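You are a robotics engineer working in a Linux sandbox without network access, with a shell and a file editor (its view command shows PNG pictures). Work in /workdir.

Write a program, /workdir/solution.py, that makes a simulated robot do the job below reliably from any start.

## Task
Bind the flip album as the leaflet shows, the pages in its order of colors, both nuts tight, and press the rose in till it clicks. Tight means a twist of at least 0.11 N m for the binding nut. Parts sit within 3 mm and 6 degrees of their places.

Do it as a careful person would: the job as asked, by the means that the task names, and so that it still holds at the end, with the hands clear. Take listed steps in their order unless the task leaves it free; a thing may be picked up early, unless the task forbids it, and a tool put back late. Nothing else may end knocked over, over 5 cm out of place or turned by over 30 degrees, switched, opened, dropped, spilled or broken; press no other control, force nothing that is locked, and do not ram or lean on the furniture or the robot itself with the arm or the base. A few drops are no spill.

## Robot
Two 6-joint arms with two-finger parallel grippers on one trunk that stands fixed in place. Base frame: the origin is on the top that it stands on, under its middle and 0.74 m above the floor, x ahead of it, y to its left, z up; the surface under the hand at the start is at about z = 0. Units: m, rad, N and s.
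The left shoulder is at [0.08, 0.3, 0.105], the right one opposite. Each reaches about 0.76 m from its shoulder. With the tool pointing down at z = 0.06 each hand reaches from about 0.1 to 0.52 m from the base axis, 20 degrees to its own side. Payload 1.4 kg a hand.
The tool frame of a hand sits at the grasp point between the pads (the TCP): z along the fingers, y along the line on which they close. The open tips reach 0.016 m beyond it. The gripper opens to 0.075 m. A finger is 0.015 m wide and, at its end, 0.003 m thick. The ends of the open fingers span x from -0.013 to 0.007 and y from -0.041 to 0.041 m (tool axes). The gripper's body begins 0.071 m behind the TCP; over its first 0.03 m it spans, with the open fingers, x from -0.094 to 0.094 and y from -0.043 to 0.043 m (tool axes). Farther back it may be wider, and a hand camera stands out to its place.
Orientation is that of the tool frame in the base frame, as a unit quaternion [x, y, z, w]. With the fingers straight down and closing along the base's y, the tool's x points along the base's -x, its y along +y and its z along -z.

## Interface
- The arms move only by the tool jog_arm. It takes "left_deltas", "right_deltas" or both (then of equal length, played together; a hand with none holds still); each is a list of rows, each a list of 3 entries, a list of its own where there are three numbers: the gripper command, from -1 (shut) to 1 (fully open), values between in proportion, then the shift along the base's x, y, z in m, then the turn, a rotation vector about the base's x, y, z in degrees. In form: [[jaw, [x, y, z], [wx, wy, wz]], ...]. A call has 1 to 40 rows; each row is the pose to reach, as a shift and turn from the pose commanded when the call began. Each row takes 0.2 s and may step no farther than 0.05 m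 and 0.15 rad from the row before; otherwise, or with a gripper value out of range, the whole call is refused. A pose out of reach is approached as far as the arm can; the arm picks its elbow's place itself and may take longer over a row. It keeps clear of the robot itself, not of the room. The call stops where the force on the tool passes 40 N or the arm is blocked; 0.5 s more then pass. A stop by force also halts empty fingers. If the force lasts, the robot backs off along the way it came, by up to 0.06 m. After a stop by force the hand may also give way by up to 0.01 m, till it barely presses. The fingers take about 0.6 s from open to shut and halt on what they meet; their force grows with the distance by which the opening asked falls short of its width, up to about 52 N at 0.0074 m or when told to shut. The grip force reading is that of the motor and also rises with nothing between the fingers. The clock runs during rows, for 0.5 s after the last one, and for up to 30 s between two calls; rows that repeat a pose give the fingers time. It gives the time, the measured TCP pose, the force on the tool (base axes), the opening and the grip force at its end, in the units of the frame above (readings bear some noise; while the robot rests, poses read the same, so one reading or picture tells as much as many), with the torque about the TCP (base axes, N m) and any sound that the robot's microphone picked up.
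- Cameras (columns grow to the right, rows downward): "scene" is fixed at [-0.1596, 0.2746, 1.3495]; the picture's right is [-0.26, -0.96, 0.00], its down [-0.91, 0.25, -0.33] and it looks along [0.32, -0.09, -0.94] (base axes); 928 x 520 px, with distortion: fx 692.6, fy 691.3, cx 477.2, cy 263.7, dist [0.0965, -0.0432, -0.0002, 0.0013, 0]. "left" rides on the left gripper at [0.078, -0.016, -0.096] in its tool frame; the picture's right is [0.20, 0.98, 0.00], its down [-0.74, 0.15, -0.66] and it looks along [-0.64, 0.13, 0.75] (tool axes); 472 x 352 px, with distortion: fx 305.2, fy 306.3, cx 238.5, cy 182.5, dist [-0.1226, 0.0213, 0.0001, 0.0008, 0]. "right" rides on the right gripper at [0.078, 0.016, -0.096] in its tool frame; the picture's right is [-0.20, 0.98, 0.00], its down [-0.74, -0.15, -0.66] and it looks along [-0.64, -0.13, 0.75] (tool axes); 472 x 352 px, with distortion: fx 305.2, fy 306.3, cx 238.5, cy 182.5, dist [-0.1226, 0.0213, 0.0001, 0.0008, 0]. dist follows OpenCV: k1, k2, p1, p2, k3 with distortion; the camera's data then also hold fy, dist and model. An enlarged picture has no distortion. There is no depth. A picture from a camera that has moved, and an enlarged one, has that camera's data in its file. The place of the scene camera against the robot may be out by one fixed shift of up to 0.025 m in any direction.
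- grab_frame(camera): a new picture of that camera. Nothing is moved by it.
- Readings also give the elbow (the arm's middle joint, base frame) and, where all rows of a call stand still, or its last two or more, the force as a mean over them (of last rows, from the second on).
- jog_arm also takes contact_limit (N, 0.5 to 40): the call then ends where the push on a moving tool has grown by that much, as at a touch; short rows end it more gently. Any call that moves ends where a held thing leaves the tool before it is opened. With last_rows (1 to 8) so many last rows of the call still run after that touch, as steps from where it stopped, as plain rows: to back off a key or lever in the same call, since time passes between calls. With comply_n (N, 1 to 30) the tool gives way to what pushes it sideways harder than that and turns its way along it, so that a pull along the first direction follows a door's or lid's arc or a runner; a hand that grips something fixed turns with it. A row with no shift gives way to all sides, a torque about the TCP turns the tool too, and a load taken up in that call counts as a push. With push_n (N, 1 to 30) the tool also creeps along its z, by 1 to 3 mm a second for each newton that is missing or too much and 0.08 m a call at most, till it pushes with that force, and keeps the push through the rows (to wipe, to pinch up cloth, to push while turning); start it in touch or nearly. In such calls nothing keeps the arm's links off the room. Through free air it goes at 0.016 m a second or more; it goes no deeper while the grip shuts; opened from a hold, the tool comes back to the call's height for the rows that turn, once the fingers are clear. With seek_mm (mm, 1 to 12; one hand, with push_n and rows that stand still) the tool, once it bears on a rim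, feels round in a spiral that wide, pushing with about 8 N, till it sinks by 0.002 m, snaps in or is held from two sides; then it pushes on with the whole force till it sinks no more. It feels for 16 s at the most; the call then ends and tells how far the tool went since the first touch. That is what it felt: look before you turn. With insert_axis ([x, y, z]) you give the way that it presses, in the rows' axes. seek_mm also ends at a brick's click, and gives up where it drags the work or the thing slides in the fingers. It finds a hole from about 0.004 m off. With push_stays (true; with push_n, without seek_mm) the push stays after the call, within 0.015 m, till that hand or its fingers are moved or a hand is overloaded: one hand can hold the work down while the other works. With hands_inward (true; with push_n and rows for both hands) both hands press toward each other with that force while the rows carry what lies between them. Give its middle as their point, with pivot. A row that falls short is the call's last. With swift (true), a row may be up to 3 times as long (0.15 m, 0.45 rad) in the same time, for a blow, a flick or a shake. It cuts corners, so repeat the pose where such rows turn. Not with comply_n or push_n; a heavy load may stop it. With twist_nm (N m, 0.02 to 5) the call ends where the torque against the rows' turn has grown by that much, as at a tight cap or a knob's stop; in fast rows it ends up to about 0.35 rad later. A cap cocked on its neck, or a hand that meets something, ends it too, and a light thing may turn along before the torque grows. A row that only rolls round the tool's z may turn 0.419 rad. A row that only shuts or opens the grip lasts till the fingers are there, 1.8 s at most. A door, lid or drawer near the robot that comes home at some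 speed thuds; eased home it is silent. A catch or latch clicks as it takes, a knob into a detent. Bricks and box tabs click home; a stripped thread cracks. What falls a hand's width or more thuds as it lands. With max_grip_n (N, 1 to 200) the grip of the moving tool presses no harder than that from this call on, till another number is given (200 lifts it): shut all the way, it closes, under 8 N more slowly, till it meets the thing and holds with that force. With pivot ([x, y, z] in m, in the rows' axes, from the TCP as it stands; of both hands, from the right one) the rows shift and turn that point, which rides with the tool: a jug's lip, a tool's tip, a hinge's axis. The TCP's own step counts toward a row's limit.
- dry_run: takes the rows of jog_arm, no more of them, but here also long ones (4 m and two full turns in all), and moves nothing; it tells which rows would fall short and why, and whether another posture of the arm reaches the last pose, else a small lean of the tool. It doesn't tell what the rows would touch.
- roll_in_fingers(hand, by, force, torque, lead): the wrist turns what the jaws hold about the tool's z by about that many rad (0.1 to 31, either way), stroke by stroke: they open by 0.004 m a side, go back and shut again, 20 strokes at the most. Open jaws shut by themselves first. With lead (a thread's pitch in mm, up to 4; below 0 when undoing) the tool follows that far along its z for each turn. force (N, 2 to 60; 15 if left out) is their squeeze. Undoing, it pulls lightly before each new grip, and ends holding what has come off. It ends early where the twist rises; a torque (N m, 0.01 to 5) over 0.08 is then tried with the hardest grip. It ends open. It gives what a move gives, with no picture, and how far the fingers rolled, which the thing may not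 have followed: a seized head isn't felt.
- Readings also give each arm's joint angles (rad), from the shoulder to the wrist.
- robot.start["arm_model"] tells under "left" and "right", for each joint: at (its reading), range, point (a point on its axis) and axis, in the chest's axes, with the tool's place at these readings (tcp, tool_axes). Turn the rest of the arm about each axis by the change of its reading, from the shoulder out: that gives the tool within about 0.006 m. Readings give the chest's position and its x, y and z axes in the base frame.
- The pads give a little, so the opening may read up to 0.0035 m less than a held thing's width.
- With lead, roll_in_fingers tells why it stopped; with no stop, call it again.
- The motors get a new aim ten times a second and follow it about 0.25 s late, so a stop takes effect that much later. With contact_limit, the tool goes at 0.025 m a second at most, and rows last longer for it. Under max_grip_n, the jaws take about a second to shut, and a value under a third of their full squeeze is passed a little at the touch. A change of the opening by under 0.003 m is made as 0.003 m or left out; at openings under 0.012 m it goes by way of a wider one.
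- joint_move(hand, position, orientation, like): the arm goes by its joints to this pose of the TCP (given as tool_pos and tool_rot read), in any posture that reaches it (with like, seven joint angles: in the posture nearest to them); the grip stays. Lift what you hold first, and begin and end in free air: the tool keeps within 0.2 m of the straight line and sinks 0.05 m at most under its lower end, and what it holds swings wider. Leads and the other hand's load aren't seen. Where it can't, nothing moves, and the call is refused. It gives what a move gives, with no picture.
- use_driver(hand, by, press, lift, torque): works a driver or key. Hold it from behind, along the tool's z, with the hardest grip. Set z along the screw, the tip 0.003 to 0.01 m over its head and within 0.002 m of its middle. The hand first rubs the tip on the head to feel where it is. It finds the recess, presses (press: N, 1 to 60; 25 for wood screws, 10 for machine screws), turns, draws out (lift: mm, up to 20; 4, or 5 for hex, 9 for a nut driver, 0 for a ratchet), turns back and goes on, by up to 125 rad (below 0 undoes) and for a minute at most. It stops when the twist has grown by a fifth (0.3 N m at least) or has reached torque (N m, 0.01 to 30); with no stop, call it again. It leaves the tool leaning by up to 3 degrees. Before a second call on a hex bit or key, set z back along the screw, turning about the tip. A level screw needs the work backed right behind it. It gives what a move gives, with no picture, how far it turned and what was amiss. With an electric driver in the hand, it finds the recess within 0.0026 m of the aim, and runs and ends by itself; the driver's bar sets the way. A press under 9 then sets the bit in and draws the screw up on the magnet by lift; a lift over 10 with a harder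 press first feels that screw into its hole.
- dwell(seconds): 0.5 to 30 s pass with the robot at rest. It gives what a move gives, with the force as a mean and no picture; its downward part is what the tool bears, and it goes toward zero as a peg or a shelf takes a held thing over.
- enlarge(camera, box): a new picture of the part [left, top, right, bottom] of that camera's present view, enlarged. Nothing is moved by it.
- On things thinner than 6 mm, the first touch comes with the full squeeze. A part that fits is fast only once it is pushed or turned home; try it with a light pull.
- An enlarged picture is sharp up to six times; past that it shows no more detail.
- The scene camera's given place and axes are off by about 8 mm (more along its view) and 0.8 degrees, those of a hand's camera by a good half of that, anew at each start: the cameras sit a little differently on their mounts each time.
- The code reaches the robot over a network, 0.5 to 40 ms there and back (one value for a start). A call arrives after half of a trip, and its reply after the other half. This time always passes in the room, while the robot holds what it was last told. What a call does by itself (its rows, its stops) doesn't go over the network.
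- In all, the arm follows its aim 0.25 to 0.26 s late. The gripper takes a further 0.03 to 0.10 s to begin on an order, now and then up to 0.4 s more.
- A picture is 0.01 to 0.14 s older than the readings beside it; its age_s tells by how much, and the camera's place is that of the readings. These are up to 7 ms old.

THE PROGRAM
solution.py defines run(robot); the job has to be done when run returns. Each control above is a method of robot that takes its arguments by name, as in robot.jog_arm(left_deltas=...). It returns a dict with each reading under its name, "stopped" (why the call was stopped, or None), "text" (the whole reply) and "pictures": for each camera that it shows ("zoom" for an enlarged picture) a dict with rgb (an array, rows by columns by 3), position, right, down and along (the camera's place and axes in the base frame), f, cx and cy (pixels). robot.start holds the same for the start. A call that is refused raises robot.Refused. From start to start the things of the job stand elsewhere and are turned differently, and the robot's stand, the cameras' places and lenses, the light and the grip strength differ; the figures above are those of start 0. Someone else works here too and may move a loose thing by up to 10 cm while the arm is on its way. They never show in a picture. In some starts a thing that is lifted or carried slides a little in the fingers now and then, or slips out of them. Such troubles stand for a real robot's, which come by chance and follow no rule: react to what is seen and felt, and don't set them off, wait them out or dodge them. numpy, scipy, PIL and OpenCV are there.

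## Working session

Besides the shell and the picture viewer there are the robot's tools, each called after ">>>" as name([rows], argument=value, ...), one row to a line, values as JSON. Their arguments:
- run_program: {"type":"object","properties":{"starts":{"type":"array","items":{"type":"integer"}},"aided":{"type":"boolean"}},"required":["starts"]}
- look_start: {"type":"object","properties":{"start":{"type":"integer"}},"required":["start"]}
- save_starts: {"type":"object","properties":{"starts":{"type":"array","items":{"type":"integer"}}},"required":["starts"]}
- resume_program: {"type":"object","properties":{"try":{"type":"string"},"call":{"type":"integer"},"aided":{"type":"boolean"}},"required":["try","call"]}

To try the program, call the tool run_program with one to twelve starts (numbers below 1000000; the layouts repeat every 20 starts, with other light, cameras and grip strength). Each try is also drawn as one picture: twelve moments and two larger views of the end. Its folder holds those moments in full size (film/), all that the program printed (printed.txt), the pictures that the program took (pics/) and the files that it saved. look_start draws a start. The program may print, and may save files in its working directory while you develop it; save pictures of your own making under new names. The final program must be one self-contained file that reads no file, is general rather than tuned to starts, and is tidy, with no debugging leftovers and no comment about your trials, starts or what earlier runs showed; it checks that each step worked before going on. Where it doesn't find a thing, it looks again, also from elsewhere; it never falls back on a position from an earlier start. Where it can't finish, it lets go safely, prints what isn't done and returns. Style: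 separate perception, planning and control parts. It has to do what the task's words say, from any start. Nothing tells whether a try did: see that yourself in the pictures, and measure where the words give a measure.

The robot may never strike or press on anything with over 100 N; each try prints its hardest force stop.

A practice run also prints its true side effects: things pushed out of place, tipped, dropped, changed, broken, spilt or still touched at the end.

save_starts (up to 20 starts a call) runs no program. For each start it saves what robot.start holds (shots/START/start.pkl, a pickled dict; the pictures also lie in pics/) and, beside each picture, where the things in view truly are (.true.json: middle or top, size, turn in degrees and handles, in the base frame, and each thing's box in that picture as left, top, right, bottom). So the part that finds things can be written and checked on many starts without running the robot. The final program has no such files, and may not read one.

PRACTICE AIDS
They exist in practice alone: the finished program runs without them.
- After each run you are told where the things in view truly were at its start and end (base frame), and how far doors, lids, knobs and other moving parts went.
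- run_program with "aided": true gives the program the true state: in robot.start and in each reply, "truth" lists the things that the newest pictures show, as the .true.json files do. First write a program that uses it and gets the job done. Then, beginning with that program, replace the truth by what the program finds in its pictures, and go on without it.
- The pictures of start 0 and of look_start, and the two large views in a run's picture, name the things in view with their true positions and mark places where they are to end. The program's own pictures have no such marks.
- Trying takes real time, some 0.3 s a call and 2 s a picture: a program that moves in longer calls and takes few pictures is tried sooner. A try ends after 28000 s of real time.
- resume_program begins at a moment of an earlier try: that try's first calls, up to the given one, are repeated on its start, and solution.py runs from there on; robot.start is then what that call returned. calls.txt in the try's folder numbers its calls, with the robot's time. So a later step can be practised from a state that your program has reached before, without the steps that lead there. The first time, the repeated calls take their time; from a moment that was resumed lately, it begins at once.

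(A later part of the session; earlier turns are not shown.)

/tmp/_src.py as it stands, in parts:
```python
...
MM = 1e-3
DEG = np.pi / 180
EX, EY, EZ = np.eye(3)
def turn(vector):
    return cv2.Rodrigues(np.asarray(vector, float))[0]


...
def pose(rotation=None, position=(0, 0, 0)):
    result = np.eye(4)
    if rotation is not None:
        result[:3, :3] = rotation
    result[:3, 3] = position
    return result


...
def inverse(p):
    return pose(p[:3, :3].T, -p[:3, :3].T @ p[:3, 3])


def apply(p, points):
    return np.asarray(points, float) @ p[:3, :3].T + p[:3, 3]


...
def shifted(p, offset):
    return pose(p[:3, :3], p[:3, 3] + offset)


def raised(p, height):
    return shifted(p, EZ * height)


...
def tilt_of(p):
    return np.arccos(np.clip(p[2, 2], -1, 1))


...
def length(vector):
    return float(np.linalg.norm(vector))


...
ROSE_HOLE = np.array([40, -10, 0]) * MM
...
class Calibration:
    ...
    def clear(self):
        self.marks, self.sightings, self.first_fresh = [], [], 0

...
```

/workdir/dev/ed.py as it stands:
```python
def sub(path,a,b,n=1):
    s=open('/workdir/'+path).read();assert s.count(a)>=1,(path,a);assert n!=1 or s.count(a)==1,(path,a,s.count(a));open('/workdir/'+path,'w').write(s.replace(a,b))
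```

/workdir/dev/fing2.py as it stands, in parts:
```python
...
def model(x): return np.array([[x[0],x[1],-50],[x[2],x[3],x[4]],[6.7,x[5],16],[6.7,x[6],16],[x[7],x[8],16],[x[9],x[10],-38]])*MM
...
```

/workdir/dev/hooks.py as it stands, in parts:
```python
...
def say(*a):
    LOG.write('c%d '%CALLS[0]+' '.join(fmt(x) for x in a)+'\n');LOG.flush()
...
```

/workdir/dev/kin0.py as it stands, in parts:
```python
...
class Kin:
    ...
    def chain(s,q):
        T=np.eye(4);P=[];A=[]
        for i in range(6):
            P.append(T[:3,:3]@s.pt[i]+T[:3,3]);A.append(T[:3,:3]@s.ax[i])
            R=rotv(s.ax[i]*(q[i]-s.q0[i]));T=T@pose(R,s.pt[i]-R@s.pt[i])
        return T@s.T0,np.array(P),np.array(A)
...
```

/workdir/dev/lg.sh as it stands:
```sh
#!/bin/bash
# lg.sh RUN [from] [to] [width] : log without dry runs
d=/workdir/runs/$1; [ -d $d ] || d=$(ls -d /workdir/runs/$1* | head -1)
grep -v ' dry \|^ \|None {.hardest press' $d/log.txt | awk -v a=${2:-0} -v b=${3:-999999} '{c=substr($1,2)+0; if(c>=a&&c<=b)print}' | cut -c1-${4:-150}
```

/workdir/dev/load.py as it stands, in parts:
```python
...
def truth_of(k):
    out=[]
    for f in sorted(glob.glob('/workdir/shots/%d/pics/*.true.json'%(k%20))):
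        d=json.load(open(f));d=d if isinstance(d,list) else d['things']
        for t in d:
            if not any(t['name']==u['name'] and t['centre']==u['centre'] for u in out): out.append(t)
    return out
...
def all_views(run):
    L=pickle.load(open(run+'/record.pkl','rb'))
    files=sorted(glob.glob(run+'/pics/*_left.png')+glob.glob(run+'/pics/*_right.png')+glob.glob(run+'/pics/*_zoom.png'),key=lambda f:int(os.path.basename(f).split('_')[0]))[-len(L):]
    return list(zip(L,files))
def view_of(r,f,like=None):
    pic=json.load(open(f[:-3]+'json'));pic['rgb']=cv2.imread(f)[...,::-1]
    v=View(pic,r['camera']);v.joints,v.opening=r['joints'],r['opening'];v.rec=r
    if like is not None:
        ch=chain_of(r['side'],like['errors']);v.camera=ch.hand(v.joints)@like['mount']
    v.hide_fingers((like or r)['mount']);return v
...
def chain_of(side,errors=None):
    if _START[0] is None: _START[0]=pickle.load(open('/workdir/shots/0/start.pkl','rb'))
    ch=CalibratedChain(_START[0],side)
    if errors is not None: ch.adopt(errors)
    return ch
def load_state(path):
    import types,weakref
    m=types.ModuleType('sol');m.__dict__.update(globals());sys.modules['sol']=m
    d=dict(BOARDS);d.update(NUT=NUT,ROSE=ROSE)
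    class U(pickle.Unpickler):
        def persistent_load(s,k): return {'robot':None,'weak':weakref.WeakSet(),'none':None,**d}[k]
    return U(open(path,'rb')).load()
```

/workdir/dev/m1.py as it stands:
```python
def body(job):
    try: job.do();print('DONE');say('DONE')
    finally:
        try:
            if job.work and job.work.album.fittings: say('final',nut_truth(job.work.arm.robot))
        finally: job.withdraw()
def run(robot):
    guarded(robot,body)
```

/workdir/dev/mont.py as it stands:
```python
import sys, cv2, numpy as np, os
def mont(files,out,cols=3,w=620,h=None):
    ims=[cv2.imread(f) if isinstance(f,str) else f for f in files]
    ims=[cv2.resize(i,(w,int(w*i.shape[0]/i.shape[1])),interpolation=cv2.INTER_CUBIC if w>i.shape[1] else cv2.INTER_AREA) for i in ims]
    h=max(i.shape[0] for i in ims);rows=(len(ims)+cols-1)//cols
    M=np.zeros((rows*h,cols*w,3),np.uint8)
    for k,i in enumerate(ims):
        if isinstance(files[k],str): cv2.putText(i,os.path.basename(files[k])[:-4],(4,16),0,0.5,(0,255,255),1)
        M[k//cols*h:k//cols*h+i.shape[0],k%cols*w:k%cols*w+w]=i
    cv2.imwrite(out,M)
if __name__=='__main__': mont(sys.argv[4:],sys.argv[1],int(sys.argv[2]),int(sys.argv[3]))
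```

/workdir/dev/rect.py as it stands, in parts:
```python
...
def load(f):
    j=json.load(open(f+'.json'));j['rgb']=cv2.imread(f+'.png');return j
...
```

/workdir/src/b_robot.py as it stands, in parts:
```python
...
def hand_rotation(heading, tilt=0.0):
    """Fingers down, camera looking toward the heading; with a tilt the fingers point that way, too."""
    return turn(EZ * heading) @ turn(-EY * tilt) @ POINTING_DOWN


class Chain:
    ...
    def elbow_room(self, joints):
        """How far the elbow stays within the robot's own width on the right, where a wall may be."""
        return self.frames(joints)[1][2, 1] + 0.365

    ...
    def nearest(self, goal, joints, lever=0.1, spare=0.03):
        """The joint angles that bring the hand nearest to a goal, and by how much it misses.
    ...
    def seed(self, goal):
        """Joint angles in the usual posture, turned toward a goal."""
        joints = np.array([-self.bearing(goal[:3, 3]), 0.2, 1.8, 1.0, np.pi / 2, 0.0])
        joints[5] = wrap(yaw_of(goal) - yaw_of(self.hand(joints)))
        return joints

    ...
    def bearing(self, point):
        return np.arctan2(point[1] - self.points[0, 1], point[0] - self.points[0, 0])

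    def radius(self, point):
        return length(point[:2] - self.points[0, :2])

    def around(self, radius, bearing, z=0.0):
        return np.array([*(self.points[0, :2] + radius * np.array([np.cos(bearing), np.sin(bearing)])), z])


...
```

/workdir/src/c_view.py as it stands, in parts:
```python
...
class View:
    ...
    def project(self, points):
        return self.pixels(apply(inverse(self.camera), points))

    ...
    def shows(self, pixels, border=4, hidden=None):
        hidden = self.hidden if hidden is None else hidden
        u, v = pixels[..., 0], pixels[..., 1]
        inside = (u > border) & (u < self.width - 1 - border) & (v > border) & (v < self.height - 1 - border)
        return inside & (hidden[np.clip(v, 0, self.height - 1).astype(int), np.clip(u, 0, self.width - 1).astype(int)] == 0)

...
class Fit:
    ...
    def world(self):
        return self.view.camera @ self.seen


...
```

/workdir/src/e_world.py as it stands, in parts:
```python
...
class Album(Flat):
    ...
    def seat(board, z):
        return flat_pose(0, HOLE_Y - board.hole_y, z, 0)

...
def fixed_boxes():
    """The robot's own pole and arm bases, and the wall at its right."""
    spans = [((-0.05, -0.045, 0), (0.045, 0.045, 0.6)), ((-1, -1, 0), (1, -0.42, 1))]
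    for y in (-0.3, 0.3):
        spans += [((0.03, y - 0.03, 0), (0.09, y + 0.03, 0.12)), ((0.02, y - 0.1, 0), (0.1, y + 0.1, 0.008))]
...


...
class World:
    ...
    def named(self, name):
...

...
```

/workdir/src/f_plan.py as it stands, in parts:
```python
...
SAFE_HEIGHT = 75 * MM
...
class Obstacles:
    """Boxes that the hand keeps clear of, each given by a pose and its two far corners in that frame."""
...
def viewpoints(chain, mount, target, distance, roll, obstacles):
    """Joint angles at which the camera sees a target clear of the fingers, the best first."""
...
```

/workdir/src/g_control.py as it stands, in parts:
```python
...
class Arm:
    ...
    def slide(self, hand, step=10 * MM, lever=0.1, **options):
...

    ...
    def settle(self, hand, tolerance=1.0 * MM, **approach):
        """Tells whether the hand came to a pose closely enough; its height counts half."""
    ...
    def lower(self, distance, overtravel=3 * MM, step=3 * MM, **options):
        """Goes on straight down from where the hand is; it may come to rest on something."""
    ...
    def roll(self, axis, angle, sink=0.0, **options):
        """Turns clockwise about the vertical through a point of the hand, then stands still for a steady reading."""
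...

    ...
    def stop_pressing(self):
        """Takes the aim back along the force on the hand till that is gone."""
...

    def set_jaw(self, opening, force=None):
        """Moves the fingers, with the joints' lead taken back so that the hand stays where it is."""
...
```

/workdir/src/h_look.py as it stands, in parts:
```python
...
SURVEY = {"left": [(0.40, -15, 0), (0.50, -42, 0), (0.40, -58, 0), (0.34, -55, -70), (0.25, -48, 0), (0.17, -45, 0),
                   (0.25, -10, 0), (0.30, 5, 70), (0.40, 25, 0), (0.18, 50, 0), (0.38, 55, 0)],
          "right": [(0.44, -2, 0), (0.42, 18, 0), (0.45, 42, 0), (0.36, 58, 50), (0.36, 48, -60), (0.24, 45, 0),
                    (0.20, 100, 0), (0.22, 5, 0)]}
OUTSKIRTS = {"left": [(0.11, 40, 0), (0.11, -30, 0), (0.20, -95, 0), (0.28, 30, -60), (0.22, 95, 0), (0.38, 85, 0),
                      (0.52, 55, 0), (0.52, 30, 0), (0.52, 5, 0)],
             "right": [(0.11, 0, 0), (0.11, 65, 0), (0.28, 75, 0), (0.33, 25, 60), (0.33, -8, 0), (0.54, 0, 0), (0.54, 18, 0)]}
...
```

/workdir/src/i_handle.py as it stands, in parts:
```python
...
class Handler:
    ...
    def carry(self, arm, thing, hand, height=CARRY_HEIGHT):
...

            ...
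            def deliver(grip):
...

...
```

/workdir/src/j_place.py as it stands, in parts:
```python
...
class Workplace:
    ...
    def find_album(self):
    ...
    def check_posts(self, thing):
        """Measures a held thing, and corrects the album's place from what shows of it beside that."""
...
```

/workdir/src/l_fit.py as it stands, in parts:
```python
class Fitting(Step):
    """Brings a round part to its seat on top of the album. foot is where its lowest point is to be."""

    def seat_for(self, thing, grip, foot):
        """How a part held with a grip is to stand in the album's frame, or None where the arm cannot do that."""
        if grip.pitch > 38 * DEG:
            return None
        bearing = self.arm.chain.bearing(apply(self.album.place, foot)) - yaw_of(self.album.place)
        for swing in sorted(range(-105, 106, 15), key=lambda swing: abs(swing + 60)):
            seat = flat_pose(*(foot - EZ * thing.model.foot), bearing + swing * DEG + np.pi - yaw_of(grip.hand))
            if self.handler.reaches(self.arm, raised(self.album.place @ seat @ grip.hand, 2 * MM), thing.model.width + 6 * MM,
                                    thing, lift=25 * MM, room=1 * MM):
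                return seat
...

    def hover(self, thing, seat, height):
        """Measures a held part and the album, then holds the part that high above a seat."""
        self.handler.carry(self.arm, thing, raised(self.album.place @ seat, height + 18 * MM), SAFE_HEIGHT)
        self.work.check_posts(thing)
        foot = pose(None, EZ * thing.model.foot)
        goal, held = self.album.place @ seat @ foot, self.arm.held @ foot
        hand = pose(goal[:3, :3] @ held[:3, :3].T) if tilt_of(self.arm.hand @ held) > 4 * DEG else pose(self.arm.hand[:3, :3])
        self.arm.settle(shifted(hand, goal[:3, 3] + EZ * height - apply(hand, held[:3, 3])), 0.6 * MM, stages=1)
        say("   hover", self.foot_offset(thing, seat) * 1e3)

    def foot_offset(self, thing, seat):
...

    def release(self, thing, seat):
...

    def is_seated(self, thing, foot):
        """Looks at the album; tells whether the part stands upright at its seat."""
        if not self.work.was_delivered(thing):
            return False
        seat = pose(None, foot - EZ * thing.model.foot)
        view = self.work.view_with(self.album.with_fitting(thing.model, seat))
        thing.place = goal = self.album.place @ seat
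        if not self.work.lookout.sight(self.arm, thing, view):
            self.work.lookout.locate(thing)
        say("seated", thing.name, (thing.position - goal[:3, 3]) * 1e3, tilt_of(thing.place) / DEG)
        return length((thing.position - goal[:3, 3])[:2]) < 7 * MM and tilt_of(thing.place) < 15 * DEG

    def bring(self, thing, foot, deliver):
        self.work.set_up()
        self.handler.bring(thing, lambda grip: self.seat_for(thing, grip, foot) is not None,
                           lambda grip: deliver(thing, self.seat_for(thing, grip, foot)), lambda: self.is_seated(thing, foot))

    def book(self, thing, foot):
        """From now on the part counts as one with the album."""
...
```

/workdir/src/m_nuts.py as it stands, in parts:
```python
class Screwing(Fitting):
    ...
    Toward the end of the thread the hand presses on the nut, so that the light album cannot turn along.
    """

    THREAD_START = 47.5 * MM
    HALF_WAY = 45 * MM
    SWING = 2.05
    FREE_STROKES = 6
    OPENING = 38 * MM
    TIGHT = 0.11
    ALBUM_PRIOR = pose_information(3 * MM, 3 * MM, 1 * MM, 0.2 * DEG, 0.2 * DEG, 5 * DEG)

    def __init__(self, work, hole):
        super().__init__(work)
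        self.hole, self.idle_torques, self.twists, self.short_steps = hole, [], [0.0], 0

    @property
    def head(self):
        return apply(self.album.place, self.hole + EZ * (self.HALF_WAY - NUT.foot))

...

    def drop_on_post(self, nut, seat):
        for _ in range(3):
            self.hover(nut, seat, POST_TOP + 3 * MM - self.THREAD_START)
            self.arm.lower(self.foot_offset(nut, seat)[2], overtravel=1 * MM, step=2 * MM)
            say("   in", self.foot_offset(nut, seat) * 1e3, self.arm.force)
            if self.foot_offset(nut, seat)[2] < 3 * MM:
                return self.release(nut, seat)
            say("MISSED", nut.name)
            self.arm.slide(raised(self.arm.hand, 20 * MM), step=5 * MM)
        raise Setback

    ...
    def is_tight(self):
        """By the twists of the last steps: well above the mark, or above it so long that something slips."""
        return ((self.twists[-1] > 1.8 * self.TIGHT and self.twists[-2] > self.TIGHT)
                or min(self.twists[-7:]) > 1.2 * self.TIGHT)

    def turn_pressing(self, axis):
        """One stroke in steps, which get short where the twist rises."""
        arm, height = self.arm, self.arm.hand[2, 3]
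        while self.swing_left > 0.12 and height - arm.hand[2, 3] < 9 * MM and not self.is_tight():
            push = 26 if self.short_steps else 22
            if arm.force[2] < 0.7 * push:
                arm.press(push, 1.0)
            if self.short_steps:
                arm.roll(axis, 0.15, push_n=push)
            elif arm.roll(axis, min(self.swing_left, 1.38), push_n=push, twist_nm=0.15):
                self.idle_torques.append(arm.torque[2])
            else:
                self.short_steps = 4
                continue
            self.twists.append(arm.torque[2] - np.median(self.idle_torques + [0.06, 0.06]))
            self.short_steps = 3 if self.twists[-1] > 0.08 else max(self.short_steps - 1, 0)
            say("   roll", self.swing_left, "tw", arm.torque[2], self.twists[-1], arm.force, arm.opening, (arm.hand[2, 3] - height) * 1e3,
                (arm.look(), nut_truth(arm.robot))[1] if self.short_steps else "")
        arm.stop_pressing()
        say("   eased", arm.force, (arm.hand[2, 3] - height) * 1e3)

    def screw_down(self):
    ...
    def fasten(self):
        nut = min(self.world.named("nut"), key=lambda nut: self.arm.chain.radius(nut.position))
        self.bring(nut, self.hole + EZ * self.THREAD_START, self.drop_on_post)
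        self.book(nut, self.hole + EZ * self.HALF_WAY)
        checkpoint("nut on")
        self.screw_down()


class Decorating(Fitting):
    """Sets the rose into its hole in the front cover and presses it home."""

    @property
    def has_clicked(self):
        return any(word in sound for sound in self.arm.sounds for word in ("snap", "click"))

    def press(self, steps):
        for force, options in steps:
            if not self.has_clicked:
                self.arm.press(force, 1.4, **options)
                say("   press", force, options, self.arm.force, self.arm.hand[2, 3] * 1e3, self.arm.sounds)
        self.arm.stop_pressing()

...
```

```bash
cd /workdir; dev/lg.sh 039_start3 968 999 170; dev/lg.sh 039_start0 0 99999 150 | grep -E "roll" | tail -22 | cut -c1-110
```

```text
c968 grip rose 2.094 0.0214 13.4 (-0.4 -1.0 0.1 | 0.3 -0.3 0.1)
c970 held 0.9792 36 (0.1 0.4 0.2 | 0.4 -0.1 -0.0)
c970    moved (0.2 0.5 0.0 | 0.4 -0.1 -0.0)
c975 held 0.8462 32 (-0.3 0.0 0.5 | -0.2 -2.2 -0.0)
c975    moved (0.0 0.1 0.0 | -0.2 -2.2 -0.0)
c975 posts 0.8132 88 (2.3 1.1 -0.6 | -0.0 0.0 -1.7)
c977    hover [-0.1 -0.2 6.8]
c978    in [-0.3 -1.4 3.7] [0.9 0.5 4.5]
c979    press 7 {} [0.4 -0.9 8] 71.75 []
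c980    press 12 {} [0.3 -1.8 13.6] 71.48 []
c981 !! jog_arm None {'the left tool went since the first touch': [0.0003, 0.0004, -0.0001]}
c981    press 16 {'seek_mm': 3} [-1.6 -2.3 10.2] 71.3 []
c992 sight back 0.8275 142 (-2.0 -0.4 0.2 | -1.3 -0.2 0.3) 5.643 1.304
c993 close rose 0.8493 49 0.329 [0.2211 0.1512 0.0591] 3.757 48.02
c998 close rose 0.8222 41 0.7617 [0.224 0.1504 0.0557] 6.762 44.51
c998 seated rose [-3.2 3.6 -0.3] 0
c731    roll 3.672 tw 0.1 0.04 [-5.4 5.7 25.6] 0.0209 -10.53 album [0.273, 0.219] -118 t0 |  nut (-45 20) z48 
c748    roll 3.99 tw 0.26 0.2 [-5.8 5.4 24.4] 0.0204 -5.744 album [0.272, 0.22] -118 t0 |  nut (-45 20) z48 re
c750    roll 3.834 tw 0.24 0.18 [-4.7 4.5 24.7] 0.0209 -7.859 album [0.272, 0.219] -118 t0 |  nut (-46 20) z48
c752    roll 3.685 tw 0.17 0.11 [-4.7 6.2 25.9] 0.021 -9.989 album [0.272, 0.219] -119 t0 |  nut (-46 20) z48 
c768    roll 3.978 tw 0.18 0.12 [-5.6 4.7 23.2] 0.0205 -6.249 album [0.272, 0.219] -119 t0 |  nut (-44 20) z48
c770    roll 3.835 tw 0.24 0.18 [-5.3 4.3 25] 0.0207 -8.284 album [0.272, 0.218] -120 t0 |  nut (-45 20) z48 r
c772    roll 3.684 tw 0.13 0.07 [-3.7 5.1 25.1] 0.021 -10.84 album [0.273, 0.218] -120 t0 |  nut (-45 20) z48 
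c787    roll 3.965 tw 0.09 0.03 [-5.4 5 22.6] 0.0205 -6.177 album [0.273, 0.217] -120 t0 |  nut (-45 20) z48 r
c789    roll 3.834 tw 0.29 0.23 [-6.3 3.9 26.5] 0.0207 -8.106 album [0.273, 0.217] -121 t0 |  nut (-45 21) z48
c791    roll 3.687 tw 0.23 0.17 [-3.5 4.2 25.2] 0.021 -10.03 album [0.273, 0.217] -122 t0 |  nut (-45 20) z48 
c807    roll 3.961 tw 0.03 -0.03 [-4.6 4.5 22.5] 0.0206 -6.025 album [0.273, 0.216] -122 t0 |  nut (-45 20) z4
c809    roll 3.826 tw 0.22 0.16 [-6.3 5 25.8] 0.0206 -7.978 album [0.273, 0.216] -123 t0 |  nut (-45 20) z48 r
c811    roll 3.676 tw 0.16 0.1 [-6.2 6.2 25.9] 0.021 -10.08 album [0.273, 0.215] -123 t0 |  nut (-46 21) z48 r
c826    roll 3.957 tw 0.06 0 [-4.1 4.7 22.7] 0.0206 -6.376 album [0.274, 0.215] -124 t0 |  nut (-45 20) z48 re
c828    roll 3.821 tw 0.18 0.12 [-5.9 5.2 26] 0.0205 -8.271 album [0.274, 0.215] -124 t0 |  nut (-45 20) z48 r
c830    roll 3.684 tw 0.24 0.18 [-4.9 3.7 26.4] 0.0209 -10.4 album [0.274, 0.214] -125 t0 |  nut (-46 20) z48 
c846    roll 3.968 tw 0.08 0.02 [-4.7 5.4 24.4] 0.0208 -6.528 album [0.275, 0.215] -126 t0 |  nut (-44 20) z48
c848    roll 3.811 tw 0.08 0.02 [-4.4 4.8 24.7] 0.0206 -8.746 album [0.275, 0.214] -126 t0 |  nut (-46 20) z48
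c850    roll 3.682 tw 0.25 0.19 [-4.8 4 24.3] 0.0208 -10.75 album [0.275, 0.214] -126 t0 |  nut (-45 21) z48 r
c866    roll 3.97 tw 0.15 0.09 [-4.8 4.5 23.1] 0.0208 -6.237 album [0.275, 0.214] -127 t0 |  nut (-45 20) z48 
c868    roll 3.815 tw 0.1 0.04 [-4.8 4.9 23.8] 0.0206 -8.784 album [0.275, 0.214] -127 t0 |  nut (-46 21) z48 
c870    roll 3.691 tw 0.27 0.21 [-5.5 5.5 26] 0.0207 -10.55 album [0.276, 0.213] -127 t0 |  nut (-45 20) z48 r
```

```bash
cd /workdir; cat > /tmp/e.py <<'EOF'
exec(open('/workdir/dev/ed.py').read())
sub('src/l_fit.py','''    def hover(self, thing, seat, height):
        """Measures a held part and the album, then holds the part that high above a seat."""
        self.handler.carry(self.arm, thing, raised(self.album.place @ seat, height + 18 * MM), SAFE_HEIGHT)
        self.work.check_posts(thing)
        foot = pose(None, EZ * thing.model.foot)
        goal, held = self.album.place @ seat @ foot, self.arm.held @ foot
        hand = pose(goal[:3, :3] @ held[:3, :3].T) if tilt_of(self.arm.hand @ held) > 4 * DEG else pose(self.arm.hand[:3, :3])
        self.arm.settle(shifted(hand, goal[:3, 3] + EZ * height - apply(hand, held[:3, 3])), 0.6 * MM, stages=1)
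''','''    def hover(self, thing, grip, seat, height):
        """Measures a held part and the album, then holds the part upright and that high above a seat."""
        arm, foot = self.arm, EZ * thing.model.foot
        self.handler.carry(arm, thing, raised(self.album.place @ seat @ grip.hand, height + 18 * MM), SAFE_HEIGHT)
        self.work.check_posts(thing)
        lean = np.cross((arm.hand @ arm.held)[:3, 2], EZ)
        hand = pose(turn(lean * (length(lean) > 4 * DEG)) @ arm.hand[:3, :3])
        arm.settle(shifted(hand, apply(self.album.place @ seat, foot) + EZ * height - apply(hand @ arm.held, foot)), 0.6 * MM, stages=1)
''')
sub('src/l_fit.py','''lambda grip: deliver(thing, self.seat_for(thing, grip, foot)), lambda: self.is_seated(thing, foot))''',
'''lambda grip: deliver(thing, grip, self.seat_for(thing, grip, foot)), lambda: self.is_seated(thing, foot))''')
sub('src/m_nuts.py','''    def drop_on_post(self, nut, seat):
        for _ in range(3):
            self.hover(nut, seat,''','''    def drop_on_post(self, nut, grip, seat):
        for _ in range(3):
            self.hover(nut, grip, seat,''')
sub('src/m_nuts.py','''        """By the twists of the last steps: well above the mark, or above it so long that something slips."""
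        return ((self.twists[-1] > 1.8 * self.TIGHT and self.twists[-2] > self.TIGHT)
                or min(self.twists[-7:]) > 1.2 * self.TIGHT)
''','''        """Whether the twist has been well above the mark a few times, or above it so often that something must slip."""
        highest = np.sort(self.twists)
        return highest[-3:].mean() > 1.6 * self.TIGHT or highest[-7:].mean() > 1.3 * self.TIGHT
''')
sub('src/m_nuts.py','hole, [], [0.0], 0','hole, [], [0.0] * 7, 0')
sub('src/m_nuts.py','''            push = 26 if self.short_steps else 22
            if arm.force[2] < 0.7 * push:
                arm.press(push, 1.0)
            if self.short_steps:
                arm.roll(axis, 0.15, push_n=push)
            elif arm.roll(axis, min(self.swing_left, 1.38), push_n=push, twist_nm=0.15):''','''            if arm.force[2] < 0.7 * self.PUSH:
                arm.press(self.PUSH, 1.0)
            if self.short_steps:
                arm.roll(axis, 0.15, push_n=self.PUSH)
            elif arm.roll(axis, min(self.swing_left, 1.38), push_n=self.PUSH, twist_nm=0.15):''')
sub('src/m_nuts.py','''    TIGHT = 0.11
''','''    TIGHT = 0.11
    PUSH = 20
''')
sub('src/m_nuts.py','''        self.screw_down()

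''','''        self.screw_down()
        self.work.find_album()

''')
s=open('/workdir/src/m_nuts.py').read()
i=s.index('    def press(self, steps):')
s=s[:i]+'''    def press(self):
        for force, options in ((7, {}), (12, {}), (16, {}), (16, {"seek_mm": 3})):
            if not self.has_clicked:
                self.arm.press(force, 1.4, **options)
                say("   press", force, options, self.arm.force, self.arm.hand[2, 3] * 1e3, self.arm.sounds)
        self.arm.stop_pressing()

    def insert(self, rose, grip, seat):
        """Lets go of the rose only once it has clicked."""
        self.arm.sounds.clear()
        self.arm.set_jaw(0, 18)
        for _ in range(4):
            self.hover(rose, grip, seat, 6 * MM)
            self.arm.lower(self.foot_offset(rose, seat)[2] - 1.5 * MM, overtravel=0, step=1.5 * MM)
            say("   in", self.foot_offset(rose, seat) * 1e3, self.arm.force)
            if length(self.foot_offset(rose, seat)[:2]) < 1 * MM:
                self.press()
            if self.has_clicked:
                return self.release(rose, seat)
            self.arm.slide(raised(self.arm.hand, 15 * MM), step=5 * MM)
        raise Setback

    def decorate(self):
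        rose, foot = self.world.named("rose")[0], apply(self.album.layers[-1][1], ROSE_HOLE)
        self.bring(rose, foot, self.insert)
        self.book(rose, foot)

    def is_seated(self, thing, foot):
        return super().is_seated(thing, foot) and self.has_clicked


'''
open('/workdir/src/m_nuts.py','w').write(s)
EOF
python3 /tmp/e.py; dev/build.sh dev/m1.py; python3 dev/lint.py; cat dev/load.py | head -90
```

```text
2519 solution.py
unknown attrs ['ModuleType', 'Pickler', 'Unpickler', 'WeakSet', 'as_matrix', 'as_rotvec', 'dry_run', 'enlarge', 'flush', 'format_exc', 'from_matrix', 'from_quat', 'grab_frame', 'islice', 'jog_arm', 'lru_cache', 'modules', 'product', 'write']
unused ['resumed', 'run', 'persistent_id', 'persistent_load', 'PICS']
import glob, pickle, sys, os, json, time
sys.path.insert(0,'/workdir/dev')
from mont import mont
_src=''.join(open(f).read() for f in sorted(glob.glob('/workdir/src/[a-y]_*.py')))
open('/tmp/_src.py','w').write(_src)
exec(compile(_src,'/tmp/_src.py','exec'))
np.set_printoptions(suppress=True,linewidth=200,precision=2)
cv2.setNumThreads(1)
def draw(view,fits,z=2,gamma=1.0):
    im=cv2.resize((255*(view.rgb[...,::-1]/255.)**gamma).astype(np.uint8),None,fx=z,fy=z,interpolation=cv2.INTER_CUBIC)
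    for c in cv2.findContours(view.hidden,cv2.RETR_LIST,cv2.CHAIN_APPROX_SIMPLE)[0]: cv2.polylines(im,[c*z],True,(255,128,0),1)
    for f in fits:
        m=f.matches;P=view.pixels(apply(f.seen,m.points))
        for p,t,w,g,e in zip(P,m.targets,m.weights,f.good,m.expected):
            if e: cv2.circle(im,tuple((((t if g else p)+.5)*z-.5).round().astype(int)),1,(0,255,0) if g else (0,0,255),-1)
    return im
def truth_of(k):
    out=[]
    for f in sorted(glob.glob('/workdir/shots/%d/pics/*.true.json'%(k%20))):
        d=json.load(open(f));d=d if isinstance(d,list) else d['things']
        for t in d:
            if not any(t['name']==u['name'] and t['centre']==u['centre'] for u in out): out.append(t)
    return out
class Replay:
    def __init__(s,D): s.start=D['start'];s.pic=None
    def grab_frame(s,camera): return {'pictures':{camera:s.pic}}
def replay(run):
    D=pickle.load(open(run+'/out.pkl','rb'));rb=Replay(D);arms={s:Arm(rb,s) for s in('left','right')};views=[]
    for o in D['out']:
        a=arms[o['side']];a.note(o['last']);rb.pic=o['pic'];v=a.look();v.tag=o['tag'];v.arm=a;views.append(v)
    return D,arms,views
def calibrated(run):
    from cal1 import layout
    D,arms,views=replay(run);C=pickle.load(open(run+'/cal.pkl','rb'))
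    for s,a in arms.items():
        a.mount=C[s][0];a.chain.adopt(C[s][1])
        for v in views:
            if v.arm is a: a.update(v)
    if 'G' not in C:
        lay=dict(layout(D['truth']));F=[f for v in views[:10] for f in find_boards(v,['yellow','purple','green','front','blue'])]
        A=np.array([complex(*lay[f.model.name][:2,3]) for f in F]);B=np.array([complex(*f.world[:2,3]) for f in F]);z=((B-B.mean())*np.conj(A-A.mean())).sum();z/=abs(z);t=B.mean()-z*A.mean()
        C['G']=flat_pose(t.real,t.imag,0,np.angle(z));C['boards']=[(n,C['G']@W) for n,W in layout(D['truth'])];pickle.dump(C,open(run+'/cal.pkl','wb'))
    D['G']=C['G'];D['boards']=C['boards']
    return D,arms,views
def recorded(run,call):
    L=pickle.load(open(run+'/record.pkl','rb'))
    files=sorted(glob.glob(run+'/pics/*_left.png')+glob.glob(run+'/pics/*_right.png')+glob.glob(run+'/pics/*_zoom.png'),key=lambda f:int(os.path.basename(f).split('_')[0]))[-len(L):]
    r,f=[(r,f) for r,f in zip(L,files) if r['call']<=call][-1]
    pic=json.load(open(f[:-3]+'json'));pic['rgb']=cv2.imread(f)[...,::-1]
    v=View(pic,r['camera']);v.joints,v.opening=r['joints'],r['opening'];v.hide_fingers(r['mount']);v.rec=r
    return v
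def kept(run):
    out=[]
    for r in pickle.load(open(run+'/record.pkl','rb')):
        if r.get('jpg') is None: continue
        f,c,d=r['lens'];C=r['camera']
        v=View(dict(rgb=cv2.imdecode(r['jpg'],1),f=f[0],fy=f[1],cx=c[0],cy=c[1],dist=d,right=C[:3,0],down=C[:3,1],along=C[:3,2],position=C[:3,3]),C)
        v.joints,v.opening=r['joints'],r['opening'];v.hide_fingers(r['mount']);v.rec=r;out.append(v)
    return out
def all_views(run):
    L=pickle.load(open(run+'/record.pkl','rb'))
    files=sorted(glob.glob(run+'/pics/*_left.png')+glob.glob(run+'/pics/*_right.png')+glob.glob(run+'/pics/*_zoom.png'),key=lambda f:int(os.path.basename(f).split('_')[0]))[-len(L):]
    return list(zip(L,files))
def view_of(r,f,like=None):
    pic=json.load(open(f[:-3]+'json'));pic['rgb']=cv2.imread(f)[...,::-1]
    v=View(pic,r['camera']);v.joints,v.opening=r['joints'],r['opening'];v.rec=r
    if like is not None:
        ch=chain_of(r['side'],like['errors']);v.camera=ch.hand(v.joints)@like['mount']
    v.hide_fingers((like or r)['mount']);return v
_START=[None]
def chain_of(side,errors=None):
    if _START[0] is None: _START[0]=pickle.load(open('/workdir/shots/0/start.pkl','rb'))
    ch=CalibratedChain(_START[0],side)
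    if errors is not None: ch.adopt(errors)
    return ch
def load_state(path):
    import types,weakref
    m=types.ModuleType('sol');m.__dict__.update(globals());sys.modules['sol']=m
    d=dict(BOARDS);d.update(NUT=NUT,ROSE=ROSE)
    class U(pickle.Unpickler):
        def persistent_load(s,k): return {'robot':None,'weak':weakref.WeakSet(),'none':None,**d}[k]
    return U(open(path,'rb')).load()
```

```bash
cd /workdir; cat > /tmp/e.py <<'EOF'
exec(open('/workdir/dev/ed.py').read())
sub('src/l_fit.py','''    """Brings a round part to its seat on top of the album. foot is where its lowest point is to be."""
''','''    """Brings a round part to its seat on top of the album. foot is where its lowest point is to be."""

    PLAY, LEAN = 7 * MM, 20 * DEG
''')
sub('src/l_fit.py','< 7 * MM and tilt_of(thing.place) < 15 * DEG','< self.PLAY and tilt_of(thing.place) < self.LEAN')
sub('src/m_nuts.py','''    """Sets the rose into its hole in the front cover and presses it home."""
''','''    """Sets the rose into its hole in the front cover and presses it home."""

    PLAY, LEAN = 15 * MM, 40 * DEG
''')
EOF
python3 /tmp/e.py
cat > /tmp/t.py <<'EOF'
exec(open('/workdir/dev/load.py').read())
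job=load_state('/workdir/runs/039_start1/'+sorted(os.listdir('/workdir/runs/039_start1'),key=lambda f:(not f.startswith('state_'),len(f),f))[1])
for arm in job.arms:
    for name,T in (('S',SURVEY),('O',OUTSKIRTS)):
        out=[]
        for r,b,roll in T[arm.side]:
            t=arm.chain.around(r,b*DEG,.01)
            js=list(itertools.islice(viewpoints(arm.chain,arm.mount,t,.27,roll*DEG,Obstacles(fixed_boxes())),1))
            if js:
                h=arm.chain.hand(js[0]);out.append('%s tilt%d el%d'%((r,b,roll),180-tilt_of(h)/DEG,arm.chain.elbow_room(js[0])*1e3))
            else: out.append('%s NONE'%((r,b,roll),))
        print(arm.side,name,out)
EOF
python3 /tmp/t.py
```

```text
left S ['(0.4, -15, 0) tilt7 el642', '(0.5, -42, 0) tilt15 el575', '(0.4, -58, 0) tilt7 el593', '(0.34, -55, -70) tilt0 el603', '(0.25, -48, 0) tilt0 el676', '(0.17, -45, 0) tilt16 el808', '(0.25, -10, 0) tilt0 el669', '(0.3, 5, 70) tilt0 el668', '(0.4, 25, 0) tilt7 el699', '(0.18, 50, 0) tilt7 el571', '(0.38, 55, 0) tilt7 el716']
left O ['(0.11, 40, 0) NONE', '(0.11, -30, 0) NONE', '(0.2, -95, 0) tilt7 el777', '(0.28, 30, -60) tilt0 el674', '(0.22, 95, 0) tilt0 el621', '(0.38, 85, 0) tilt7 el727', '(0.52, 55, 0) tilt15 el789', '(0.52, 30, 0) tilt15 el740', '(0.52, 5, 0) tilt15 el676']
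right S ['(0.44, -2, 0) tilt7 el64', '(0.42, 18, 0) tilt8 el106', '(0.45, 42, 0) tilt7 el172', '(0.36, 58, 50) tilt7 el107', '(0.36, 48, -60) tilt8 el115', '(0.24, 45, 0) tilt8 el25', '(0.2, 100, 0) NONE', '(0.22, 5, 0) tilt8 el56']
right O ['(0.11, 0, 0) NONE', '(0.11, 65, 0) NONE', '(0.28, 75, 0) tilt8 el34', '(0.33, 25, 60) tilt8 el77', '(0.33, -8, 0) tilt7 el63', '(0.54, 0, 0) tilt15 el69', '(0.54, 18, 0) tilt15 el130']
```

```bash
cd /workdir; cat > /tmp/t.py <<'EOF'
exec(open('/workdir/dev/load.py').read())
run='/workdir/runs/039_start1'
job=load_state(run+'/'+sorted(os.listdir(run),key=lambda f:(not f.startswith('state_'),len(f),f))[1])
L=all_views(run)
base={s:view_of(*[x for x in L if x[0]['side']==s and 'zoom' not in x[1]][1]) for s in('left','right')}
import copy
def views(T):
  V=[]
  for arm in job.arms:
    for r,b,roll in T[arm.side]:
        t=arm.chain.around(r,b*DEG,.01)
        js=list(itertools.islice(viewpoints(arm.chain,arm.mount,t,.27,roll*DEG,Obstacles(fixed_boxes())),1))
        if js:
            v=copy.copy(base[arm.side]);v.camera=arm.chain.hand(js[0])@arm.mount;V.append(v)
  return V
S,O=views(SURVEY),views(OUTSKIRTS)
def cnt(V,p):
    p=np.array(p,float);n=0
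    for v in V:
        P=np.array([p+d for d in((0,0,0),(.015,0,0),(-.015,0,0),(0,.015,0),(0,-.015,0))])
        q=apply(inverse(v.camera),P)
        n+=bool((q[:,2]>.05).all() and (np.abs(q[:,:2]/q[:,2:]).max()<1) and v.shows(v.project(P)).all() and length(q[0])<.42)
    return n
for k in range(20):
    T=truth_of(k)
    print(k,' | '.join('%s %.2f %.2f z%d t%d S%d O%d'%(t['name'][-4:],*t['centre'][:2],t['foot_top_z'][0]*1e3,t['tilt'],cnt(S,(*t['centre'][:2],.015)),cnt(O,(*t['centre'][:2],.015))) for t in T if t['name'] in('binding nut','paper rose')))
print('     '+' '.join('%3d'%(y*100) for y in np.arange(.8,-.45,-.05)))
for x in np.arange(.6,-.01,-.05):
    print('%.2f '%x+' '.join('%3s'%('%d%s'%(cnt(S,(x,y,.015)),'+' if cnt(O,(x,y,.015)) else ' ')) for y in np.arange(.8,-.45,-.05)))
EOF
python3 /tmp/t.py
```

```text
0  nut 0.36 -0.13 z6 t0 S5 O1 |  nut 0.34 -0.18 z-7 t72 S2 O1 | rose 0.21 0.57 z6 t0 S2 O1
1  nut 0.37 -0.17 z6 t0 S3 O1 |  nut 0.20 -0.19 z6 t0 S2 O0 | rose 0.39 0.51 z6 t0 S3 O0
2  nut 0.21 -0.18 z6 t0 S4 O0 |  nut 0.16 -0.07 z0 t0 S5 O1
3  nut 0.27 -0.16 z6 t0 S3 O1 |  nut 0.19 -0.18 z6 t0 S3 O0 | rose 0.33 0.44 z6 t0 S2 O1
4  nut 0.10 -0.17 z0 t0 S0 O1 |  nut 0.28 -0.12 z6 t0 S4 O1 | rose 0.36 0.36 z14 t27 S2 O1
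5  nut 0.43 -0.07 z6 t0 S3 O1 |  nut 0.19 -0.12 z6 t0 S5 O0 | rose 0.19 0.47 z6 t0 S1 O0
6  nut 0.23 -0.24 z-5 t90 S2 O0 |  nut 0.35 -0.21 z6 t0 S2 O2 | rose 0.34 0.46 z6 t0 S3 O1
7  nut 0.38 -0.15 z6 t0 S6 O1 |  nut 0.18 -0.17 z6 t0 S3 O0 | rose 0.49 0.38 z6 t0 S2 O2
8  nut 0.14 -0.14 z6 t0 S2 O1 |  nut 0.11 -0.06 z0 t0 S2 O2 | rose 0.14 0.46 z6 t0 S2 O0
9  nut 0.10 -0.03 z0 t0 S2 O2 |  nut 0.28 -0.07 z6 t0 S4 O0 | rose 0.32 0.65 z0 t176 S2 O1
10  nut 0.20 -0.21 z6 t0 S2 O0 |  nut 0.14 -0.09 z0 t0 S5 O1 | rose 0.22 0.48 z6 t0 S1 O0
11  nut 0.20 -0.19 z6 t0 S2 O0 | rose 0.22 0.46 z6 t0 S1 O0
12  nut 0.31 -0.17 z6 t0 S3 O1 |  nut 0.21 -0.18 z6 t0 S4 O0 | rose 0.34 0.43 z6 t0 S2 O1
13  nut 0.23 -0.12 z6 t0 S4 O1 |  nut 0.25 -0.21 z6 t0 S3 O0
14  nut 0.18 -0.18 z0 t0 S3 O0 |  nut 0.52 -0.34 z-4 t90 S2 O2 | rose 0.34 0.40 z0 t27 S3 O1
15  nut 0.34 -0.18 z6 t0 S2 O1 |  nut 0.02 -0.11 z0 t0 S0 O0 | rose 0.30 0.42 z6 t0 S1 O1
16  nut 0.28 -0.18 z6 t0 S2 O1 |  nut 0.35 -0.19 z6 t0 S2 O2 | rose 0.48 0.43 z6 t0 S0 O2
17  nut 0.42 -0.17 z0 t0 S3 O2 |  nut 0.24 -0.13 z6 t0 S4 O1 | rose 0.24 0.56 z6 t0 S2 O0
18  nut 0.09 -0.11 z0 t0 S1 O1 |  nut 0.40 -0.27 z6 t0 S3 O1
19  nut 0.38 -0.26 z6 t0 S2 O2 |  nut 0.21 -0.28 z6 t0 S2 O0 | rose 0.21 0.41 z6 t0 S2 O1
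      80  75  70  64  59  54  49  44  39  34  29  24  19  14   9   4   0  -5 -10 -15 -20 -25 -30 -35 -40
0.60  0   0   0+  0+  0+  1+  1+  0+  1+  1+  0+  0+  1+  1   2+  1+  1   0   2+  2+  1+  0+  1+  2+  1+
0.55  0   0   0+  0+  1+  1+  1+  0+  1+  3+  1+  0+  1+  1   2   2+  1+  1+  2+  3+  3+  0+  2+  2+  0+
0.50  0   0   0+  0+  2+  2+  1+  1+  1+  3+  3+  3   2   2   1   4   4+  3+  3+  4+  3+  1+  2+  2+  0+
0.45  0+  0+  0+  0+  0+  2+  2+  2+  1+  2+  4+  5   4   2   1   4   6+  3+  3+  4+  4+  3+  3+  3+  1+
0.40  0+  1+  2+  1+  0+  1+  4   3+  3+  2+  4   4   5   4   4   8+  7+  7+  6+  5+  2+  3+  2+  1+  1+
0.35  0+  1+  2+  2+  1+  3+  3   3+  3+  2+  3   4   3   4   5   7   7   7   7+  4+  2+  2+  3+  1+  0+
0.30  1+  1+  1+  1   2+  3+  2+  1+  2+  3   3   4+  2+  4   6   6+  5   5   4   4+  2+  3   2   0+  1+
0.25  0+  0+  0+  1+  2   2   1+  1+  1+  3+  4+  3+  3+  3+  6+  7+  5+  4+  4+  3+  3   2   2   1   1 
0.20  0+  0+  0+  1+  2+  1+  1+  2   2   2+  2+  2   3+  3+  4+  2+  4+  4+  4   3   1   2   1   1   1 
0.15  1+  1+  1   1+  1   0+  1+  2   2   0   1   1   1+  3+  3+  2   2+  6+  5+  3   1   1   0   0   0 
0.10  1+  1+  0+  0+  0+  0   1+  1   1   0   0   0   1   2+  3+  3+  2+  2+  1+  0+  0   0   0   0   0 
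0.05  0+  0+  0+  1+  1+  1+  1+  1+  0   0   0   0   0   1+  1+  2+  0+  1+  0   0+  0   0   0   0   0 
-0.00  0   0   0+  0+  0+  0+  0+  0+  0   0   0   0   0   0+  0+  1+  0+  0+  0   0+  0   0   0   0   0 
```

```bash
cd /workdir; cat > /tmp/t.py <<'EOF'
exec(open('/workdir/dev/load.py').read())
ch=chain_of('right')
for p in [(0.02,-0.11),(0.09,-0.11),(0.10,-0.17),(0.10,-0.03),(0.11,-0.06),(0.14,-0.14),(0.18,-0.18),(0.05,-0.17)]:
    p=np.array([*p,0.013]);b=ch.bearing(p);o=[]
    for tilt in(-20,0,15,30):
        h=pose(hand_rotation(b,tilt*DEG),p)
        j,m=ch.nearest(h,ch.seed(h),spare=.05)
        j2,m2=ch.nearest(raised(h,.07),j,spare=.05)
        o.append('t%d miss%.0f el%d up(miss%.0f el%d)'%(tilt,m*1e3,ch.elbow_room(j)*1e3,m2*1e3,ch.elbow_room(j2)*1e3))
    print(p[:2],'r%.3f b%d'%(ch.radius(p),b/DEG),o)
print(ch.low,ch.high)
ims=[cv2.resize(cv2.imread(glob.glob('/workdir/shots/%d/pics/*scene.png'%k)[0]),(696,390)) for k in(15,0,5,18)]
cv2.imwrite('v/a.png',np.vstack([np.hstack(ims[:2]),np.hstack(ims[2:])]))
EOF
python3 /tmp/t.py
```

```text
[ 0.02 -0.11] r0.194 b101 ['t-20 miss292 el231 up(miss282 el224)', 't0 miss0 el78 up(miss0 el54)', 't15 miss0 el8 up(miss0 el-10)', 't30 miss0 el-60 up(miss0 el-72)']
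[ 0.09 -0.11] r0.193 b81 ['t-20 miss291 el224 up(miss281 el215)', 't0 miss152 el136 up(miss168 el92)', 't15 miss140 el92 up(miss152 el83)', 't30 miss129 el81 up(miss138 el72)']
[ 0.1  -0.17] r0.136 b72 ['t-20 miss245 el306 up(miss258 el289)', 't0 miss128 el114 up(miss154 el79)', 't15 miss114 el103 up(miss140 el67)', 't30 miss104 el91 up(miss128 el53)']
[ 0.1  -0.03] r0.273 b81 ['t-20 miss322 el176 up(miss313 el162)', 't0 miss210 el81 up(miss218 el46)', 't15 miss199 el71 up(miss206 el35)', 't30 miss190 el61 up(miss197 el23)']
[ 0.11 -0.06] r0.245 b78 ['t-20 miss311 el200 up(miss297 el197)', 't0 miss192 el84 up(miss202 el49)', 't15 miss180 el74 up(miss189 el37)', 't30 miss171 el64 up(miss180 el25)']
[ 0.14 -0.14] r0.179 b63 ['t-20 miss283 el281 up(miss278 el273)', 't0 miss159 el90 up(miss175 el54)', 't15 miss146 el80 up(miss161 el42)', 't30 miss136 el69 up(miss143 el46)']
[ 0.18 -0.18] r0.170 b45 ['t-20 miss276 el307 up(miss275 el304)', 't0 miss166 el84 up(miss179 el50)', 't15 miss0 el3 up(miss0 el-7)', 't30 miss0 el-47 up(miss0 el-51)']
[ 0.05 -0.17] r0.131 b94 ['t-20 miss244 el289 up(miss255 el275)', 't0 miss0 el9 up(miss0 el-11)', 't15 miss0 el-68 up(miss0 el-76)', 't30 miss0 el-139 up(miss0 el-131)']
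[-2.58 -1.54  0.03 -1.54  0.03 -2.06] [3.02 2.06 3.05 1.49 3.11 2.06]
```

View /workdir/v/a.png

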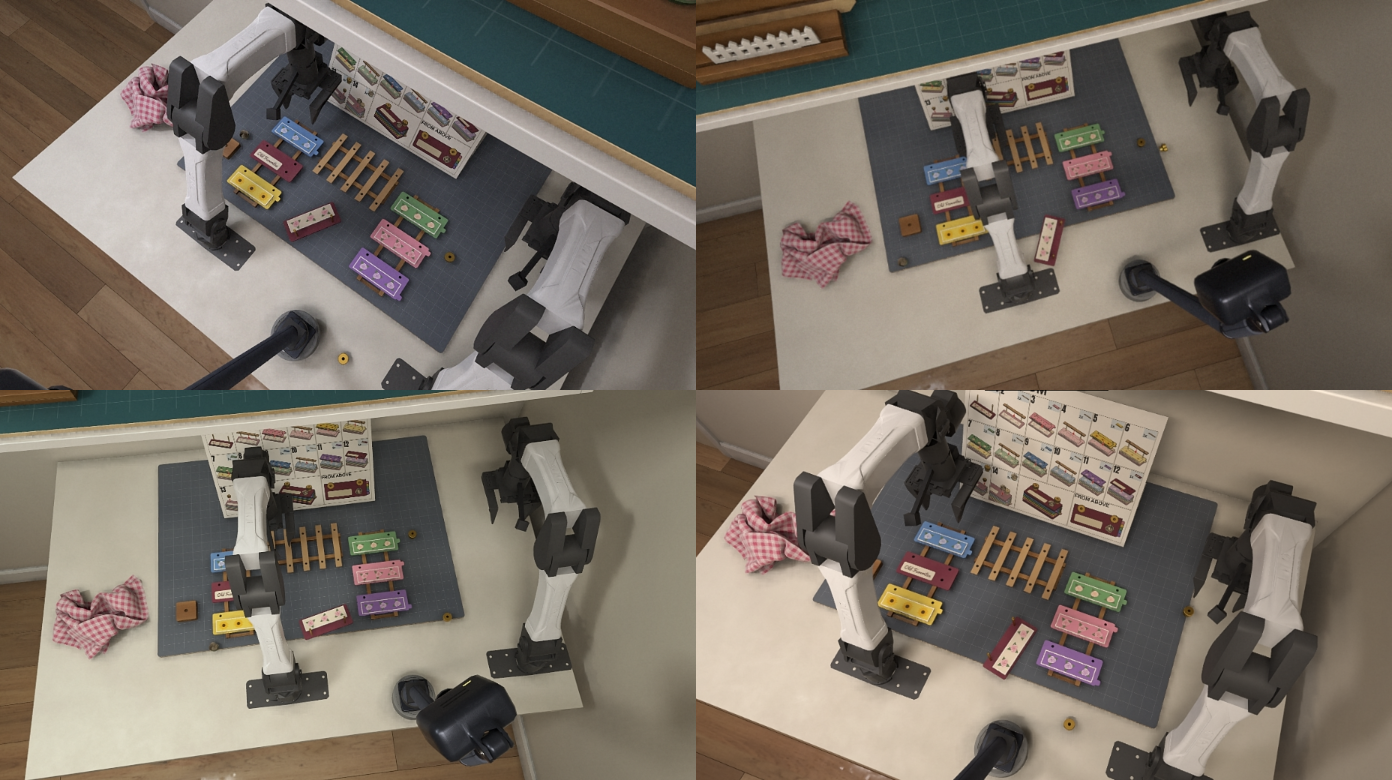

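```bash
cd /workdir; cat > /tmp/t.py <<'EOF'
exec(open('/workdir/dev/load.py').read())
ch=chain_of('right')
for p in [(0.02,-0.11),(0.09,-0.11),(0.18,-0.18),(0.3,-0.18)]:
    p=np.array([*p,0.013]);b=ch.bearing(p)
    h=pose(hand_rotation(b,0),p)
    s=ch.seed(h);j,m=ch.nearest(h,s,spare=.05)
    print(p,s,j,m,ch.hand(j)[:3,3],ch.hand(s)[:3,3])
print(ch.points,ch.axes,ch.rest)
EOF
python3 /tmp/t.py; grep -n "def yaw_of" -A4 src/a_geometry.py; diff bak/src_02/b_robot.py src/b_robot.py
```

```text
[ 0.02 -0.11  0.01] [-1.78  0.2   1.8   1.    1.57 -2.73] [ 1.78 -0.03  2.3   0.86  1.57 -0.  ] 8.310444291621343e-07 [ 0.02 -0.11  0.01] [-0.04 -0.68  0.08]
[ 0.09 -0.11  0.01] [-1.41  0.2   1.8   1.    1.57  2.83] [-2.53 -0.59  3.    1.44  2.32  2.01] 0.1518747758501985 [ 0.05 -0.2  -0.  ] [ 0.13 -0.69  0.08]
[ 0.18 -0.18  0.01] [-0.79  0.2   1.8   1.    1.57  1.57] [-2.53 -0.21  3.    1.44  1.72  2.01] 0.16608907980782703 [ 0.15 -0.25  0.02] [ 0.34 -0.52  0.07]
[ 0.3  -0.18  0.01] [-0.46  0.2   1.8   1.    1.57  0.93] [ 0.46  0.24  2.    0.89  1.57 -0.  ] 1.6898646198644918e-06 [ 0.3  -0.18  0.01] [ 0.37 -0.41  0.07]
[[ 0.06 -0.3   0.06]
 [ 0.08 -0.3   0.11]
 [ 0.19 -0.3   0.34]
 [ 0.44 -0.3   0.36]
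 [ 0.48 -0.3   0.29]
 [ 0.44 -0.3   0.25]] [[ 0.    0.    1.  ]
 [-0.01  1.    0.  ]
 [-0.01  1.    0.  ]
 [-0.01  1.    0.  ]
 [-1.   -0.01  0.02]
 [-0.02  0.01 -1.  ]] [ 0.01  0.44  1.29  1.43  1.56 -0.01]
89:def yaw_of(p):
90-    return np.arctan2(p[1, 0], p[0, 0])
91-
92-
93-def tilt_of(p):
78a79,82
>     def elbow_room(self, joints):
>         """How far the elbow stays within the robot's own width on the right, where a wall may be."""
>         return self.frames(joints)[1][2, 1] + 0.365
> 
101a106,111
>     def seed(self, goal):
>         """Joint angles in the usual posture, turned toward a goal."""
>         joints = np.array([-self.bearing(goal[:3, 3]), 0.2, 1.8, 1.0, np.pi / 2, 0.0])
>         joints[5] = wrap(yaw_of(goal) - yaw_of(self.hand(joints)))
>         return joints
> 
104,107c114,115
<         seed = np.array([-self.bearing(goal[:3, 3]), 0.2, 1.8, 1.0, np.pi / 2, 0.0])
<         seed[5] = wrap(yaw_of(goal) - yaw_of(self.hand(seed)))
<         joints, miss = self.nearest(goal, seed, spare=spare)
<         return joints if miss < 0.3 * MM else None
---
>         joints, miss = self.nearest(goal, self.seed(goal), spare=spare)
>         return joints if miss < 0.3 * MM and self.elbow_room(joints) > 15 * MM else None
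```

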